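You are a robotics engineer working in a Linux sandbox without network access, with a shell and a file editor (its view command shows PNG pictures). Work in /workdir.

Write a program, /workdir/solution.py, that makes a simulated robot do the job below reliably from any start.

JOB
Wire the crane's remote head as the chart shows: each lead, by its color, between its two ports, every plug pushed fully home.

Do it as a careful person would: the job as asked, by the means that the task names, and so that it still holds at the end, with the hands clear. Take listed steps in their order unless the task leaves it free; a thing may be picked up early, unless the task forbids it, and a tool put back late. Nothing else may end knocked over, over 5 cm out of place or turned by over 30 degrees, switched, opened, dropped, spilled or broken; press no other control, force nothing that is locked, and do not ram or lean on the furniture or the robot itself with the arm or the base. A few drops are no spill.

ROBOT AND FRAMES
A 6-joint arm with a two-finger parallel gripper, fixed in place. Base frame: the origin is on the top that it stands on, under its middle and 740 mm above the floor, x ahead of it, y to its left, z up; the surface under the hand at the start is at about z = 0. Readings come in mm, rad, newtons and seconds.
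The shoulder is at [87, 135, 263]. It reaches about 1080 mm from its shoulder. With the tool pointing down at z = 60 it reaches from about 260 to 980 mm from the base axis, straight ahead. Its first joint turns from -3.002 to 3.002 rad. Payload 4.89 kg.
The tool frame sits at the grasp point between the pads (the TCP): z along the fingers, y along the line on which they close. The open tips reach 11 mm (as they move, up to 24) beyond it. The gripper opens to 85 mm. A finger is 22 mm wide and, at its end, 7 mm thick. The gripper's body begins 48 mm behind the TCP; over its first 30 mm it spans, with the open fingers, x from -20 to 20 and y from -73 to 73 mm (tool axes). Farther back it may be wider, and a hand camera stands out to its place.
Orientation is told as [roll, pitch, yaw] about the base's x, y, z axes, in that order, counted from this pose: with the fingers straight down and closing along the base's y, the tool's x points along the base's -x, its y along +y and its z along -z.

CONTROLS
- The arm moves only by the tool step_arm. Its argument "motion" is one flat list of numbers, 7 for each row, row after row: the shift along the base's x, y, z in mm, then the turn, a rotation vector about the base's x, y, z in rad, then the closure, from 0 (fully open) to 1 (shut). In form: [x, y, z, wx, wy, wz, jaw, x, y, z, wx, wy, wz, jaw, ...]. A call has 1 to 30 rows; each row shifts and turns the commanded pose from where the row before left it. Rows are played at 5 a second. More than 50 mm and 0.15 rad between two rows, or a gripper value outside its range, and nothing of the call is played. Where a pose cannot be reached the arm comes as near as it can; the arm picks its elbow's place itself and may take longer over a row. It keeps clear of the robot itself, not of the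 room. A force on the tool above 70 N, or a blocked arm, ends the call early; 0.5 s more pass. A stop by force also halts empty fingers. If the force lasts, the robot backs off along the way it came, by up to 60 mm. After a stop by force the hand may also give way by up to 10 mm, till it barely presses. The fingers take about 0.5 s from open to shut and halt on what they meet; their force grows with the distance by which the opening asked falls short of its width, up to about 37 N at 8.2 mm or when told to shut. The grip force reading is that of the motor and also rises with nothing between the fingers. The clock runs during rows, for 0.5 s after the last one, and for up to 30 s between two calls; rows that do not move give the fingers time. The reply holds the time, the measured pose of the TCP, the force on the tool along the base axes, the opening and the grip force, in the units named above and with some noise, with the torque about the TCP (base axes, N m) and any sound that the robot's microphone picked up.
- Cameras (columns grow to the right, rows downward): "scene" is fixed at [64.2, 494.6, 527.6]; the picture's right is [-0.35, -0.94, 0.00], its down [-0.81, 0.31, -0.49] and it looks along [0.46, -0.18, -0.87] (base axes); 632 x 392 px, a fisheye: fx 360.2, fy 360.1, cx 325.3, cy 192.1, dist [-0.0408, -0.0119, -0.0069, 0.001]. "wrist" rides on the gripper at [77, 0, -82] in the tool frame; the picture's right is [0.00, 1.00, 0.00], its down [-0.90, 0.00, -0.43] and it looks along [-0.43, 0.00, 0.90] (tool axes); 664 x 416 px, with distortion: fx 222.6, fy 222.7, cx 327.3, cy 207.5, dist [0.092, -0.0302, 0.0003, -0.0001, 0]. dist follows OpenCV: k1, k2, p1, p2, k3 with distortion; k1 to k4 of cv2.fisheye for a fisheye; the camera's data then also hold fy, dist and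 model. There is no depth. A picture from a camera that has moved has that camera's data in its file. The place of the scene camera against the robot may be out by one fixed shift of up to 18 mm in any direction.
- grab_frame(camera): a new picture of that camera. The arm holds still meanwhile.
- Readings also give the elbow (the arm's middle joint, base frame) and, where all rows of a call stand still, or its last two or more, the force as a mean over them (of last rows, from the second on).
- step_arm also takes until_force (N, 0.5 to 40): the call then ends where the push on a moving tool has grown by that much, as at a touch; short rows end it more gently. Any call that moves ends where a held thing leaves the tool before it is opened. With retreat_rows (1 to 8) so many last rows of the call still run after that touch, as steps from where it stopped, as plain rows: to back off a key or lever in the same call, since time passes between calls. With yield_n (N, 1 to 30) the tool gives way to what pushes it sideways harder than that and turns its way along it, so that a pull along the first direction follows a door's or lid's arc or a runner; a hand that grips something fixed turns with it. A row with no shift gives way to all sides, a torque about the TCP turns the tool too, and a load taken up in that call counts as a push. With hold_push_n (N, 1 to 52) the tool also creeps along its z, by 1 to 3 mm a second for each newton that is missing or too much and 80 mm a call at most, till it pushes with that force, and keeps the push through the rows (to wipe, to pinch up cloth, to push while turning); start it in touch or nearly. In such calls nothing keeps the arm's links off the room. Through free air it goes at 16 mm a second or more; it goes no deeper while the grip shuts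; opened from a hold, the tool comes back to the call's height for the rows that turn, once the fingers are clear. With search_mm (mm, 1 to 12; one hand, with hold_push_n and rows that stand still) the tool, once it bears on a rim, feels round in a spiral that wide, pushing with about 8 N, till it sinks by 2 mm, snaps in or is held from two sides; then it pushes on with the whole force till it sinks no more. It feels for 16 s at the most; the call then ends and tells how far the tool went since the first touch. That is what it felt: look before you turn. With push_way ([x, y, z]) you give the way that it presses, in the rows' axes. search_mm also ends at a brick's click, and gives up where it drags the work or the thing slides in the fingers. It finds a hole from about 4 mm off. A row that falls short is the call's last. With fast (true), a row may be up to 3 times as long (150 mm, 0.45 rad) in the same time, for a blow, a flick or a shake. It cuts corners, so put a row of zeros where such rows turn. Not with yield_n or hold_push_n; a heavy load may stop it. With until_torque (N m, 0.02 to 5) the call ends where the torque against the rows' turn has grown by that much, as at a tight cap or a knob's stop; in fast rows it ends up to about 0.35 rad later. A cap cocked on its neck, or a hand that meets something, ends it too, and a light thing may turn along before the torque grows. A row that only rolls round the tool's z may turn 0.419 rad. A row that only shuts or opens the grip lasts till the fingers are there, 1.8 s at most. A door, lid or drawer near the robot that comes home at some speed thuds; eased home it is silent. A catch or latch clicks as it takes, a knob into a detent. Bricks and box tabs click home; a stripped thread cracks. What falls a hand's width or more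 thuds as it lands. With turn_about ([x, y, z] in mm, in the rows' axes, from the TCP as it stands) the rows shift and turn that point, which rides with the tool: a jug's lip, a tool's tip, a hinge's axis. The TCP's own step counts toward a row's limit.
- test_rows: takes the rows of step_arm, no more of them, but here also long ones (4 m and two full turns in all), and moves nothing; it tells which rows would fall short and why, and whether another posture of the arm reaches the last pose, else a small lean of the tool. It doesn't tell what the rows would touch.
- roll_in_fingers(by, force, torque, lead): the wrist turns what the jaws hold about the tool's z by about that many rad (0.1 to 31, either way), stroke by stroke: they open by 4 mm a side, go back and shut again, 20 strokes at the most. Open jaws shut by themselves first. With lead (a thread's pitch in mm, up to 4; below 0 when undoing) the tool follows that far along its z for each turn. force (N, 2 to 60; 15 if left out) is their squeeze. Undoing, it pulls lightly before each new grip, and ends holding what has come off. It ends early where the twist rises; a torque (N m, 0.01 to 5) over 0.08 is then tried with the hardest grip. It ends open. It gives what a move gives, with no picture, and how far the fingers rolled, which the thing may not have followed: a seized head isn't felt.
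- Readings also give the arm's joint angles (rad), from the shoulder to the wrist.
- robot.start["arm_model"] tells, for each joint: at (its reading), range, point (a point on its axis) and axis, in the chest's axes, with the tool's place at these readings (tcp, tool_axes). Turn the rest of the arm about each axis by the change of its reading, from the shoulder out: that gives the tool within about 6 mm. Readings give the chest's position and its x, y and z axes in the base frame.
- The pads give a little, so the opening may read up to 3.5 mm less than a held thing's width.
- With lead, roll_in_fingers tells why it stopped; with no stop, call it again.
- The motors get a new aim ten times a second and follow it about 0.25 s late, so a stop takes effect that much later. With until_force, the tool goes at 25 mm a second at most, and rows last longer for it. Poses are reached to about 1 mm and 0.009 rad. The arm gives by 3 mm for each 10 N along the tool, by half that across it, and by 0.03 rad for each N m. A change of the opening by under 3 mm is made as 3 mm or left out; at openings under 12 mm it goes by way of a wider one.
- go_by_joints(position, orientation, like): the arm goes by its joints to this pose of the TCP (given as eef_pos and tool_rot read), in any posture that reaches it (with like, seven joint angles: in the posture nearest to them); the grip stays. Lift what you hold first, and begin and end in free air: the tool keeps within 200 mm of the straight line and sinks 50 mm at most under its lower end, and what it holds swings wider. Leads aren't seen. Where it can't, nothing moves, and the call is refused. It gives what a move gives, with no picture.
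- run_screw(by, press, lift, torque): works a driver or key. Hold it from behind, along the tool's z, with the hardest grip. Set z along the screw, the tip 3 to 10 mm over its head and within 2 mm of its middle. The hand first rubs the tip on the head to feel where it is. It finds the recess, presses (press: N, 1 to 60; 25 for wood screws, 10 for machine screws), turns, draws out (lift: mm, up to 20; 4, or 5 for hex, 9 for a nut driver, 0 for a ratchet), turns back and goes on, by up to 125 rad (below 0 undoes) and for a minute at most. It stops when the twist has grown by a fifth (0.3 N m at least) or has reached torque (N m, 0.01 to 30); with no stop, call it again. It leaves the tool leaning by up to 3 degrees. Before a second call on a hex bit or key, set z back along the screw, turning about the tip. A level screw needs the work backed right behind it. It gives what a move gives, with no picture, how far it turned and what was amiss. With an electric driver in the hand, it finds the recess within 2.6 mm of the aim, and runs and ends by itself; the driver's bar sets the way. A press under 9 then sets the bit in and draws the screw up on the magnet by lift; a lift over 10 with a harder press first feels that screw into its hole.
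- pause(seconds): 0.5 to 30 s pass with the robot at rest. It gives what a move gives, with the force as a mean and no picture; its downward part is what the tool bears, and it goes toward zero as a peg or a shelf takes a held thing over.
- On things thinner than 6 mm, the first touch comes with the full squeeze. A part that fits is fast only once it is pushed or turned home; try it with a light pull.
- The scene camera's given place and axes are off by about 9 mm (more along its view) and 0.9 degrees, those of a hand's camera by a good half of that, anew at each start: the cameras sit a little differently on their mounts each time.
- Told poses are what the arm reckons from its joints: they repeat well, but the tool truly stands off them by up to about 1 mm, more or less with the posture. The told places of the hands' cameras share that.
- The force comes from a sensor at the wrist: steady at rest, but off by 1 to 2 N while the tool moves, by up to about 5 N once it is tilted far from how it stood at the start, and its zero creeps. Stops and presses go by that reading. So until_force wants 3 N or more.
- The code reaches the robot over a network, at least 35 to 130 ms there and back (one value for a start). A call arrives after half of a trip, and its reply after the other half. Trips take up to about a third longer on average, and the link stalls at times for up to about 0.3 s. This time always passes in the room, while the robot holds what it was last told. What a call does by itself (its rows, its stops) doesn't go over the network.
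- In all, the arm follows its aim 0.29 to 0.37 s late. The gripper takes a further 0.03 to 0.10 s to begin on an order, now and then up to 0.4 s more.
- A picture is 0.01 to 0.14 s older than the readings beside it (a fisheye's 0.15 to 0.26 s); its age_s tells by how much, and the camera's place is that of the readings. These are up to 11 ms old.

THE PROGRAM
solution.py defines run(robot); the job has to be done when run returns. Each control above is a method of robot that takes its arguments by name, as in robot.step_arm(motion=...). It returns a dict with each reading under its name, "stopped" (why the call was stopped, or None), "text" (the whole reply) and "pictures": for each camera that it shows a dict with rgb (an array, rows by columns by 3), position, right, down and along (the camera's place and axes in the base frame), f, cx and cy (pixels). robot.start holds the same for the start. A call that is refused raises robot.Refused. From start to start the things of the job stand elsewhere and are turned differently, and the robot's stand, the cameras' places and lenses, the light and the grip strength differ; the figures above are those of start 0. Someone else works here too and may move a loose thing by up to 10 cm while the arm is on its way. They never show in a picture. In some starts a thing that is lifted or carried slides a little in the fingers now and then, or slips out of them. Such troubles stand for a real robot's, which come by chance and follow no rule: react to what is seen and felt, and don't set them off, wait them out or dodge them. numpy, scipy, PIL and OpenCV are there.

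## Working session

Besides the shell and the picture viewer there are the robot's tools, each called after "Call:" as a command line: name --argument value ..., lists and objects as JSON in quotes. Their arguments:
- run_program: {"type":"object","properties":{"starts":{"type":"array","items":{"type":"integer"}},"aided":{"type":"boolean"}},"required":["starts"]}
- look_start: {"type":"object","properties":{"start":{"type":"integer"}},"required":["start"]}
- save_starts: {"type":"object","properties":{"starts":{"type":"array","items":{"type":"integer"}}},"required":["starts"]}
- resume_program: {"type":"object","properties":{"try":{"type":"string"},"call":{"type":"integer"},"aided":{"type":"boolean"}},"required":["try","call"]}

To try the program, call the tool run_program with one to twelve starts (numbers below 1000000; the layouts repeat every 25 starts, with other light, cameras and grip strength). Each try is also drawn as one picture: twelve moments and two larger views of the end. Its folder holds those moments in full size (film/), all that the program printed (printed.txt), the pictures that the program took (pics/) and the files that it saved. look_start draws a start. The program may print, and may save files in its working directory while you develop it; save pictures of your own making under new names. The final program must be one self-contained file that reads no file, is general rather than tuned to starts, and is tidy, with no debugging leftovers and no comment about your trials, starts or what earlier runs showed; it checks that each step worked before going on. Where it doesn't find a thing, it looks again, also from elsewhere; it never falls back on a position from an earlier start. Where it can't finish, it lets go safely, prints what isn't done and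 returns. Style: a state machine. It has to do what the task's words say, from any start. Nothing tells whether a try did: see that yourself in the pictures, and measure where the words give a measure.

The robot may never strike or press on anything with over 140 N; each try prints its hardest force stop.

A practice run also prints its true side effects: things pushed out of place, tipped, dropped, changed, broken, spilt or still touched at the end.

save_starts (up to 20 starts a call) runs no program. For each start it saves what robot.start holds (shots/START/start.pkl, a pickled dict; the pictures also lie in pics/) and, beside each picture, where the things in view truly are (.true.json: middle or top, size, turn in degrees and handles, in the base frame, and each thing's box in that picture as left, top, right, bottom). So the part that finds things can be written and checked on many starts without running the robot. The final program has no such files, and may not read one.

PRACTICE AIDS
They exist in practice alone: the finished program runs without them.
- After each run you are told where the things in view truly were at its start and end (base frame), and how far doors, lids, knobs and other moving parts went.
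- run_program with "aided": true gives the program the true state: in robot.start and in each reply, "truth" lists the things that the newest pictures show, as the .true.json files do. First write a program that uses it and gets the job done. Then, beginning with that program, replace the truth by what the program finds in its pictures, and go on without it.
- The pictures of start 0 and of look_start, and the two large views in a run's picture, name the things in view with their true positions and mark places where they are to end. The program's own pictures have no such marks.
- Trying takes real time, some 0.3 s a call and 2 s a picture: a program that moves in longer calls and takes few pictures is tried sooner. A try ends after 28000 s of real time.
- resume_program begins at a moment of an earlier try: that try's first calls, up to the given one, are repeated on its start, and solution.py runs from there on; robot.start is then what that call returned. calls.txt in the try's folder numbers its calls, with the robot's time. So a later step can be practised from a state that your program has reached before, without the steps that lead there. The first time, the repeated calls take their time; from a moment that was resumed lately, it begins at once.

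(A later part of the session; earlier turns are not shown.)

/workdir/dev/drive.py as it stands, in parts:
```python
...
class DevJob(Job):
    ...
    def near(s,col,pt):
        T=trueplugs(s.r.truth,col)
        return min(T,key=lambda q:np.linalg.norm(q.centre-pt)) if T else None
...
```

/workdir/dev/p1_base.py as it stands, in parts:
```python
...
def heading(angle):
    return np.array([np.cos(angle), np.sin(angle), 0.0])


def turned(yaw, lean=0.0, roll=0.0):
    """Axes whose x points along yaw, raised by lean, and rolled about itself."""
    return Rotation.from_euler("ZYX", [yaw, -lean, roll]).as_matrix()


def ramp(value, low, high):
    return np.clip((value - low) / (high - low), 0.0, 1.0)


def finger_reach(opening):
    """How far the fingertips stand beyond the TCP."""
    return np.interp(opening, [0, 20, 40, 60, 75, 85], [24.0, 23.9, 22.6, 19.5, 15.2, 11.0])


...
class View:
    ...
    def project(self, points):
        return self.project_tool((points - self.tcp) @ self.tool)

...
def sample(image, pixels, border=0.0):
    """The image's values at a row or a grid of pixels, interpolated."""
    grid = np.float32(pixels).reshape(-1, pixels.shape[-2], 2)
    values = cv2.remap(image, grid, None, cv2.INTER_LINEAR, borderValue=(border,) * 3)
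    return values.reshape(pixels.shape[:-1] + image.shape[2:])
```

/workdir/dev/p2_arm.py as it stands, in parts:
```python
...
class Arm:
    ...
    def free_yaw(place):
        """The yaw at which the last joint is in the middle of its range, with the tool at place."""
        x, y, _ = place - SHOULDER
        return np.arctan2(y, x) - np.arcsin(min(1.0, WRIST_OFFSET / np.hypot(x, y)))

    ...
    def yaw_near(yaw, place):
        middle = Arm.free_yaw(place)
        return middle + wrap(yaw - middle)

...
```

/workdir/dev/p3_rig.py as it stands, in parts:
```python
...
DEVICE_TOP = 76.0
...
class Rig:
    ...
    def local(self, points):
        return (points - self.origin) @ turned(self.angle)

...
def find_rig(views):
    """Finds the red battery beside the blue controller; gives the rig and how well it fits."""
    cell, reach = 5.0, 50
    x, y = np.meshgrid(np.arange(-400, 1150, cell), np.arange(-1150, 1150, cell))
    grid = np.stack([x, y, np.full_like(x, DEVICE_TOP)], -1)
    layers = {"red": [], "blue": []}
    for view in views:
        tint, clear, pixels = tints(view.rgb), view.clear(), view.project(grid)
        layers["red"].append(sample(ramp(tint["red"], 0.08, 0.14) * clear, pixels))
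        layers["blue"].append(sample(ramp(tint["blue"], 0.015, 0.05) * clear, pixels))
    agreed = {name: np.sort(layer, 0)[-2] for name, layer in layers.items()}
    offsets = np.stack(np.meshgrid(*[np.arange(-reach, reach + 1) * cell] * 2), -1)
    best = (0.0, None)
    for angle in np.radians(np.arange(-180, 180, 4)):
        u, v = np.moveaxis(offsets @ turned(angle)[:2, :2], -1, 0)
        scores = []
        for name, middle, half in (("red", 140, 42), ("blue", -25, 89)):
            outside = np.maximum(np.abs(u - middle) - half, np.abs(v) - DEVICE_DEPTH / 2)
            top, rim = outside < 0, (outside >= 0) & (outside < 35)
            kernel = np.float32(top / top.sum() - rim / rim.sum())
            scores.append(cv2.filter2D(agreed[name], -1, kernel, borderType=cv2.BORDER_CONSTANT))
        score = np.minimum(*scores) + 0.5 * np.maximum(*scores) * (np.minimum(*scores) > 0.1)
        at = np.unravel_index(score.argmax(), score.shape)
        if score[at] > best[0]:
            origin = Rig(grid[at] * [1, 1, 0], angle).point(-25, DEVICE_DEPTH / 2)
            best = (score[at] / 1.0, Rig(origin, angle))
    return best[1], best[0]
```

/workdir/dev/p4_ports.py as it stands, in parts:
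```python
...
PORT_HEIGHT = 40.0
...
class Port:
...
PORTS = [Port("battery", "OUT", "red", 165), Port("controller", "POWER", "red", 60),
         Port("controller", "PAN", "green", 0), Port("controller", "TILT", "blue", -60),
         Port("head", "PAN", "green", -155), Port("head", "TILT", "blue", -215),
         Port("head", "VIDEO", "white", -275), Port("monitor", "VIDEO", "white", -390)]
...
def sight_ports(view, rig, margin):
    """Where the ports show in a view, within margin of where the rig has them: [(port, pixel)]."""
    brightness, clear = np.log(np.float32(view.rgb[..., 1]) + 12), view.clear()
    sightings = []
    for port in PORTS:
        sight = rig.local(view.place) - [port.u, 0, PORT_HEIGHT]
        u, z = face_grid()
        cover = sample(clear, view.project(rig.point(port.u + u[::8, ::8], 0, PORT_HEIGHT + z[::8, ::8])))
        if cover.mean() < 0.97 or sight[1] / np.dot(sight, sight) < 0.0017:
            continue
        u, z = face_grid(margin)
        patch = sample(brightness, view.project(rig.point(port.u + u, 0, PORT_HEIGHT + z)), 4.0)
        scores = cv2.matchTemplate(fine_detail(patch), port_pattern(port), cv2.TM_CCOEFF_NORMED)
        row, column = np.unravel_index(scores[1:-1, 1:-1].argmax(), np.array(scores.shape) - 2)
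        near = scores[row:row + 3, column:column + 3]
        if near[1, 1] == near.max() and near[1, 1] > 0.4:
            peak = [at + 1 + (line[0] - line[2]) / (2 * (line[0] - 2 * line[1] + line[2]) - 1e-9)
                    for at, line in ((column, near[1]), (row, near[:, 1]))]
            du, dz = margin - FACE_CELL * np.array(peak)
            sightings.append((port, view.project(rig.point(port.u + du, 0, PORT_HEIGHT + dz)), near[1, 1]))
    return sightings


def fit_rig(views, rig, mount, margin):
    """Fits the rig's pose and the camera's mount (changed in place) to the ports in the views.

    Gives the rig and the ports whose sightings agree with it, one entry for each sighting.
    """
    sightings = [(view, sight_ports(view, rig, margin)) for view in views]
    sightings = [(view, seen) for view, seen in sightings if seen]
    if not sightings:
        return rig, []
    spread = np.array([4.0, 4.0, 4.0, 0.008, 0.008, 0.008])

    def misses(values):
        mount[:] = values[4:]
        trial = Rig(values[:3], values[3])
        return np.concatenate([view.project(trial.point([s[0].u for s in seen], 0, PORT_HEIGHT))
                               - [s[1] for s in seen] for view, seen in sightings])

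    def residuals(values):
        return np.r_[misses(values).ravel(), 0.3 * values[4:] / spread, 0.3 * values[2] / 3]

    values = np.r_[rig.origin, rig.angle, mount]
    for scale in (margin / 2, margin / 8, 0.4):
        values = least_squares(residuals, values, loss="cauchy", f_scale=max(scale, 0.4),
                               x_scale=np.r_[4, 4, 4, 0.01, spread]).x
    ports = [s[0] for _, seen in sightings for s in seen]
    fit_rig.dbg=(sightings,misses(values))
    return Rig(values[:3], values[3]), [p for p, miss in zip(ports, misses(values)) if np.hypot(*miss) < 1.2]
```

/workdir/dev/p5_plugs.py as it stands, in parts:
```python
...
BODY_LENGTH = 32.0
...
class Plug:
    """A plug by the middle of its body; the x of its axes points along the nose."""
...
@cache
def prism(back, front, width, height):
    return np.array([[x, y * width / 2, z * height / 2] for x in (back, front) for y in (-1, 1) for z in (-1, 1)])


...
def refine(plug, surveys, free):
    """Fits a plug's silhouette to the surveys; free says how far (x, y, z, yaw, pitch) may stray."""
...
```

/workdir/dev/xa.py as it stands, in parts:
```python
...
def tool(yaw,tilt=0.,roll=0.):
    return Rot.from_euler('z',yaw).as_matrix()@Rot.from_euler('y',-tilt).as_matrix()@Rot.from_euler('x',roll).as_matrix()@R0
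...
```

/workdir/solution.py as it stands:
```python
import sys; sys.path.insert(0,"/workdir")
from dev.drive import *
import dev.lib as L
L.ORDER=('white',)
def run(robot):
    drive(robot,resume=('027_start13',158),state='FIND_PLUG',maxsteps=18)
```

```bash
cd /workdir && mkdir -p old && cp -r dev old/dev_v2 && cat > dev/p6_hand.py <<'EOF'


# ---------------------------------------------------------------- the hand among the things

# Boxes round the row, the head's camera, the screen, the joystick and the chart: u, half width, front v, top.
FIXTURES = [(-110, 330, 0, DEVICE_TOP), (-220, 80, -35, 190), (-390, 80, -80, 190), (0, 25, -62, 140),
            (-110, 240, -140, 120), (-110, 240, -200, 240), (-110, 240, -260, 380)]
LINK_RADIUS = 52.0
WRIST_RANGE = 2.85
FINGER_WIDTH, FINGER_THICKNESS = 22.0, 7.5
# Ways to hold a plug: with the camera ahead of it or not, the hand's lean, and what speaks against it.
HOLDS = [(False, 0, 0), (False, 20, 15), (True, -33, 20), (True, -18, 30), (True, 0, 35)]
ROLLS = (0, -7, 7, -13, 13, -19, 19)


@cache
def hand_hull(opening):
    """Points on the outside of the hand and its camera, with x ahead and z up the tool."""
    tip, gap = -finger_reach(opening), opening / 2
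    knuckle = np.interp(opening, [0, 40, 85], [63, 68, 74])
    outline = np.array([[11, gap + 7.5, tip], [11, gap + 10, tip + 20], [20, gap + 31, tip + 42],
                        [20, knuckle, 66], [20, knuckle, 90]])
    edge = np.concatenate([np.linspace(low, high, 6) for low, high in zip(outline, outline[1:])])
    fingers = [edge * [x, y, 1] for x in (-1, 0, 1) for y in (-1, 1)]
    body = [radius * heading(turn) + height * UP for turn in np.arange(12) * np.pi / 6
            for radius, height in ((42, 70), (42, 150), (55, 160), (55, 250))]
    camera = prism(-105, -55, 50, 40) + 97 * UP
    return np.concatenate(fingers + [body, camera])


def arm_joints(place, axes):
    """The shoulder, the three joints of the wrist and the elbow's axis, with the tool at this pose."""
    last = place + 242 * axes[:, 2]
    left = heading(Arm.free_yaw(last) + np.pi / 2)
    across = np.cross(left, axes[:, 2])
    middle = last - 100 * across / np.linalg.norm(across)
    return SHOULDER + 7 * left, middle - 127 * left, middle, last, left


def arm_spine(place, axes):
    """Points along the forearm and the wrist."""
    shoulder, first, middle, last, left = arm_joints(place, axes)
    span = np.linalg.norm(first - shoulder)
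    way = (first - shoulder) / span
    along = (UPPER_ARM ** 2 - FOREARM ** 2 + span ** 2) / (2 * span)
    elbow = shoulder + along * way + np.sqrt(max(0, UPPER_ARM ** 2 - along ** 2)) * np.cross(way, left)
    return np.concatenate([np.linspace(elbow, first, 10), np.linspace(first - 15 * left, middle, 5), [last]])


def overreach(place, angles):
    """How far a pose lies beyond the arm's easy reach."""
    shoulder, first, *_ = arm_joints(place, turned(*angles))
    return max(0.0, np.linalg.norm(first - shoulder) - (UPPER_ARM + FOREARM - 25))


def within_reach(place, angles):
    """The place, drawn toward the shoulder at its height as far as the arm needs it."""
    way = (SHOULDER - place) * [1, 1, 0]
    return place + 1.25 * overreach(place, angles) * way / np.linalg.norm(way)


def clearance(rig, place, angles, opening, seated=()):
    """The least distance of hand and arm from the devices and from the plugs seated in them."""
    boxes = FIXTURES + [(port.u, 11, 48, PORT_HEIGHT + 8) for port in seated]
    middle, half, front, top = np.array(boxes).T[..., None]

    def beyond(points):
        u, v, z = rig.local(points).T
        return np.array([abs(u - middle) - half, v - front, z - top])

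    axes = turned(*angles)
    return min(beyond(place + hand_hull(round(opening)) @ axes.T).max(0).min(),
               np.linalg.norm(np.maximum(beyond(arm_spine(place, axes)), 0), axis=0).min() - LINK_RADIUS)


def finger_drop(axes, opening):
    """How far the lowest corner of the fingertips lies under their middle."""
    return np.abs(axes[2, :2]) @ [FINGER_WIDTH / 2, opening / 2 + FINGER_THICKNESS]


def clutter(points, surveys):
    """How surely something lies at each point: it is free if any view shows bare table behind it."""
    return 1 - np.max([sample(survey.bare, survey.view.project(points)) for survey in surveys], 0)


def covered(points, surveys):
    """How surely something lies on the table at each point, or no view shows it."""
    shown, bare = np.moveaxis([[sample(layer, survey.view.project(points)) for layer in (survey.table, survey.bare)]
                               for survey in surveys], 1, 0)
    return np.maximum((shown - bare).max(0), 1 - shown.max(0))


def in_loop(rig, colour, point):
    """Whether a point lies where the loop of that lead will come to lie."""
    one, other = (port.u for port in PORTS if port.colour == colour)
    u, v, _ = rig.local(point)
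    return np.hypot((u - (one + other) / 2) / (abs(one - other) / 2 + 45), max(0, v - 60) / 165) < 1


def seated_plug(rig, port, gap=0.0):
    return Plug(port.colour, rig.point(port.u, BODY_LENGTH / 2 + gap, PORT_HEIGHT), rig.inward)


@dataclass(frozen=True, eq=False)
class Hold:
    """How a plug sits between the fingers."""
    offset: np.ndarray  # of its middle from the TCP, in the hand's axes
    yaw: float  # of the hand as it took the plug
    lean: float  # of the hand, at which the plug is level


@dataclass(frozen=True, eq=False)
class Grasp:
    """A way to take a plug, or a stretch of cable, by its sides from above."""
    plug: Plug
    yaw: float  # of the hand, counted without wrapping
    lean: float
    roll: float
    back: float  # of the fingertips' middle, behind the body's
    lift: float  # of the fingertips' lowest edge, over the table or what the plug lies on
    opening: float

    @property
    def angles(self):
        return np.array([self.yaw, self.lean, self.roll])

    @property
    def kind(self):
        return self.plug.colour, np.cos(self.yaw - self.plug.yaw) > 0, self.lean, self.roll

    @property
    def tip(self):
        floor = max(0.0, self.plug.centre[2] - self.plug.section[1] / 2 - 3)
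        height = floor + self.lift + finger_drop(turned(*self.angles), self.opening)
        return (self.plug.centre - self.back * heading(self.plug.yaw)) * [1, 1, 0] + height * UP

    @property
    def place(self):
        return self.tip + finger_reach(self.plug.section[0]) * turned(*self.angles)[:, 2]

    @property
    def overlap(self):
        """How far the higher of the two pads reaches down the plug's side."""
        width, height = self.plug.section
        pad = self.tip[2] + width / 2 * abs(np.sin(self.roll)) - 8 * abs(np.sin(self.lean))
        return self.plug.centre[2] + height / 2 - pad

    def hold(self, place, axes):
        """The hold that results from closing the fingers at this pose; the pads centre and square the plug."""
        on_edge = np.dot(self.plug.section, np.abs([np.sin(self.roll), np.cos(self.roll)])) / 2
        centre = np.r_[self.plug.centre[:2], max(self.plug.centre[2], on_edge)]
        along = self.plug.axes[:, 0] @ axes
        return Hold((centre - place) @ axes * [1, 0, 1], self.yaw, -np.arctan(along[2] / along[0]))

    def fouling(self, surveys):
        """About how many cubic mm of other things the fingers would meet as they sink and close."""
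        reach = np.arange(self.plug.section[0] / 2 + 3.5, self.opening / 2 + FINGER_THICKNESS + 2, 2)
        swept = np.stack(np.meshgrid(np.arange(-12, 13, 2), np.r_[-reach, reach], np.arange(1, 34, 2)), -1)
        points = self.tip + swept.reshape(-1, 3) @ turned(*self.angles).T
        return 8 * ramp(clutter(points, surveys), 0.35, 0.75).sum()


def plugging_grasps(plug, swing, port_place):
    """Grasps from which the wrist can swing the plug into its port, each with what speaks against it."""
    for reverse, lean, drawback in HOLDS:
        yaw = Arm.yaw_near(plug.yaw + swing + np.pi * reverse, port_place) - swing
        if abs(yaw - Arm.free_yaw(plug.centre)) > WRIST_RANGE:
            continue
        for roll, back, lift, play in product(ROLLS, (0, 4, -3, 8), (1.5, 5.5), (15, 9)):
            grasp = Grasp(plug, yaw, *np.radians([lean, roll]), 4 - abs(lean) / 9 + back, lift, plug.section[0] + play)
            if grasp.overlap > 2.5:
                yield grasp, drawback + 6 * abs(roll) + 5 * abs(back) + 40 * (lift > 2) + 25 * (play < 12)


def moving_grasps(plug):
    """Grasps that are good enough to move the plug aside, each with what speaks against it."""
    for half, lean, roll, back, lift, play in product((0.0, np.pi), (0, 25, -25), ROLLS, (2, -6, 10, -14, 18),
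                                                      (1.0, 5.5), (9, 15)):
        grasp = Grasp(plug, Arm.yaw_near(plug.yaw + half, plug.centre), *np.radians([lean, roll]), back, lift,
                      plug.section[0] + play)
        if abs(grasp.yaw - Arm.free_yaw(plug.centre)) < WRIST_RANGE and grasp.overlap > 3.5:
            yield grasp, 3 * abs(roll) + 2 * abs(lean) + 5 * abs(back - 2) + 30 * (lift > 2) + 15 * (play < 12)


def cable_grasps(stretches, near):
    """Grasps on stretches of cable, each with what speaks against it."""
    for stretch, half in product(stretches, (0.0, np.pi)):
        grasp = Grasp(stretch, Arm.yaw_near(stretch.yaw + half, stretch.centre), 0.0, 0.0, 0.0, 0.3, 22.0)
        if abs(grasp.yaw - Arm.free_yaw(stretch.centre)) < WRIST_RANGE:
            yield grasp, 3 * np.linalg.norm(stretch.centre - near)
EOF
python - <<'EOF'
import re
s=open('/workdir/dev/p5_plugs.py').read()
s=s.replace('''@cache
def prism(''','''class Stretch(Plug):
    """A short, straight piece of a lead's cable."""
    section = (4.0, 4.0)


@cache
def prism(''')
s+='''

def posed(plug, surveys):
    """The plug with its height and pitch from several views, or flat on the table if that fits as well."""
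    free = refine(plug, surveys, (2, 2, 3, 0.05, 0.15))
    return free if free.match > plug.match + 0.025 or abs(free.pitch) > np.radians(4) else plug


def find_stretches(colour, surveys, rig, near):
    """Stretches of cable round a point, on the table or over it, that all views agree on."""
    u, v, _ = rig.local(near)
    u, v = np.meshgrid(u + np.arange(-170, 170, 1.5), np.arange(max(v - 170, 10), v + 170, 1.5))
    stretches = []
    for height in np.arange(2, 46, 4):
        grid = rig.point(u, v, height)
        shown, seen = np.moveaxis([[sample(layer, survey.view.project(grid)) > 0.4
                                    for layer in (survey.table, survey.maps[colour])] for survey in surveys], 1, 0)
        points = grid[((shown & seen).sum(0) >= 3) & ~(shown & ~seen).any(0)]
        for point in points[::3]:
            close = points[np.linalg.norm(points - point, axis=1) < 12]
            if len(close) < 15 or any(np.linalg.norm((point - other.centre)[:2]) < 10 for other in stretches):
                continue
            spread, ways = np.linalg.eigh(np.cov(close[:, :2].T))
            if spread[0] < 4 and spread[1] > 25:
                stretches.append(Stretch(colour, close.mean(0), np.arctan2(ways[1, 1], ways[0, 1])))
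    return stretches
'''
open('/workdir/dev/p5_plugs.py','w').write(s)
s=open('/workdir/dev/p3_rig.py').read().replace('score[at] / 1.0','score[at]'); open('/workdir/dev/p3_rig.py','w').write(s)
s=open('/workdir/dev/p4_ports.py').read()
s=s.replace("    fit_rig.dbg=(sightings,misses(values))\n","").replace("PORT_HEIGHT + dz)), near[1, 1]))","PORT_HEIGHT + dz))))")
s=s.replace('''        return np.concatenate([view.project(trial.point([s[0].u for s in seen], 0, PORT_HEIGHT))
                               - [s[1] for s in seen] for view, seen in sightings])''','''        return np.concatenate([view.project(trial.point([port.u for port, _ in seen], 0, PORT_HEIGHT))
                               - [pixel for _, pixel in seen] for view, seen in sightings])''')
s=s.replace("ports = [s[0] for _, seen in sightings for s in seen]","ports = [port for _, seen in sightings for port, _ in seen]")
s=s.replace("[p for p, miss in zip(ports, misses(values)) if np.hypot(*miss) < 1.2]","[port for port, miss in zip(ports, misses(values)) if np.hypot(*miss) < 1.2]")
open('/workdir/dev/p4_ports.py','w').write(s)
EOF
grep -n "Hold\|rock\|turn_about" runs/024_start0/solution.py | head -20
```

```text
13:        for th,mode in ((-5,'search'),(5,'search'),(-5,'rock'),(5,'rock'),(-10,'rock'),(10,'rock')):
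31:                    a.play(rows,hold_push_n=18,push_way=way,turn_about=(a.axes@off).tolist()); note('r'); T.append((a.reading['stopped'] or '')[:60])
```

```bash
cd /workdir && sed -n 14,40p runs/024_start0/solution.py; cat runs/024_start0/printed.txt | cut -c1-330; grep -l "ROLL_OVER" runs/02[23]*/log.txt
```

```text
            a.move(a.aim+20*job.outward+10*UP); q=truth()
            off=(q.centre+q.axes[:,0]*(16+N)-a.place)@a.axes
            sgn=np.sign(np.cos(a.angles[0]-q.yaw)); ang=a.angles+[0,sgn*(np.radians(th)-q.pitch),0]
            tip=rig.point(job.port.u,3,40)
            a.move(tip+10*job.outward-turned(*ang)@off,ang); a.move(tip-turned(*ang)@off,ang); rest=a.force; T=[]
            def note(k):
                F=(a.force-rest)@turned(rig.inward); M=np.array(a.reading['moment'])@turned(rig.inward)
                T.append('%s d%.1f F%.0f,%.0f M%.0f%s'%(k,-rig.local(a.place+a.axes@off)[1],-F[0],F[2],1000*M[1],' SNAP' if a.tells('snap') else ''))
            way=(-job.outward).tolist()
            if mode=='search':
                a.play(np.zeros((3,6)),hold_push_n=22,search_mm=4,push_way=way); note('s'); T.append((a.reading['stopped'] or '')[:100])
            else:
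                a.play(np.zeros((8,6)),hold_push_n=18,push_way=way); note('p')
                for k in range(2):
                    if any('SNAP' in t for t in T): break
                    ax=turned(rig.inward)[:,1]; st=np.radians(2)
                    rows=[np.r_[0,0,0,ax*st*s_] for s_ in [1]*4+[-1]*8+[1]*4]
                    a.play(rows,hold_push_n=18,push_way=way,turn_about=(a.axes@off).tolist()); note('r'); T.append((a.reading['stopped'] or '')[:60])
            a.aim=a.place; a.aim_axes=a.axes; a.angles=a.measured_angles()
            q2=truth(); print(col,th,mode,'start pitch%.0f'%np.degrees(q.pitch),' | '.join(t for t in T if t),'=> gap%.1f pitch%.0f'%(rig.local(q2.centre)[1]-16,np.degrees(q2.pitch)),'w',a.opening)
            a.move(a.place+18*job.outward,step=3)
            if a.opening<5: break
        job.step(State.PUT_BACK)
 | {} | calls 33 pics 0 t 53.7
green -5 search start pitch0 s d6.6 F2,-0 M-110 | stopped in row 3: it sank and bears again, or is held from two sides; the commanded pose is now the  => gap6.1 pitch-9 w 14.9
green 5 search start pitch-9 s d12.6 F2,-2 M-10 SNAP | stopped in row 3: it sank and bears again, or is held from two sides; the commanded pose is now the  => gap0.2 pitch-1 w 14.9
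green -5 rock start pitch0 p d5.8 F17,1 M160 | r d12.5 F14,-2 M40 SNAP => gap0.2 pitch-5 w 15.1
green 5 rock start pitch-5 p d6.4 F16,-1 M150 | r d12.7 F15,-0 M170 SNAP => gap0.2 pitch3 w 14.9
green -10 rock start pitch3 p d3.6 F17,0 M390 | r d6.7 F15,-4 M-150 | r d12.4 F15,-7 M270 SNAP => gap0.2 pitch-6 w 14.9
green 10 rock start pitch-6 p d5.0 F15,0 M160 | r d8.5 F16,9 M-120 | r d13.3 F16,6 M-140 SNAP => gap0.2 pitch3 w 15.1
white -5 search start pitch0 s d3.5 F2,1 M-40 | stopped in row 3: it sank and bears again, or is held from two sides; the commanded pose is now the  => gap4.9 pitch-15 w 20.9
white 5 search start pitch-15 s d9.5 F2,-0 M-50 SNAP | stopped in row 3: it sank and bears again, or is held from two sides; the commanded pose is now the  => gap0.1 pitch-2 w 20.9
white -5 rock start pitch-2 p d4.4 F18,-2 M450 | r d8.8 F15,-2 M140 SNAP => gap0.1 pitch-5 w 20.9
white 5 rock start pitch-5 p d5.6 F16,1 M170 | r d9.2 F15,2 M250 SNAP => gap0.1 pitch4 w 20.9
white -10 rock start pitch5 p d2.9 F15,3 M370 | r d5.6 F13,2 M190 | r d8.4 F15,1 M110 SNAP => gap0.0 pitch-11 w 20.9
white 10 rock start pitch-11 p d-0.3 F18,-3 M360 | r d-0.4 F14,-0 M200 | r d-0.4 F13,-2 M250 => gap8.0 pitch10 w 20.9
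```

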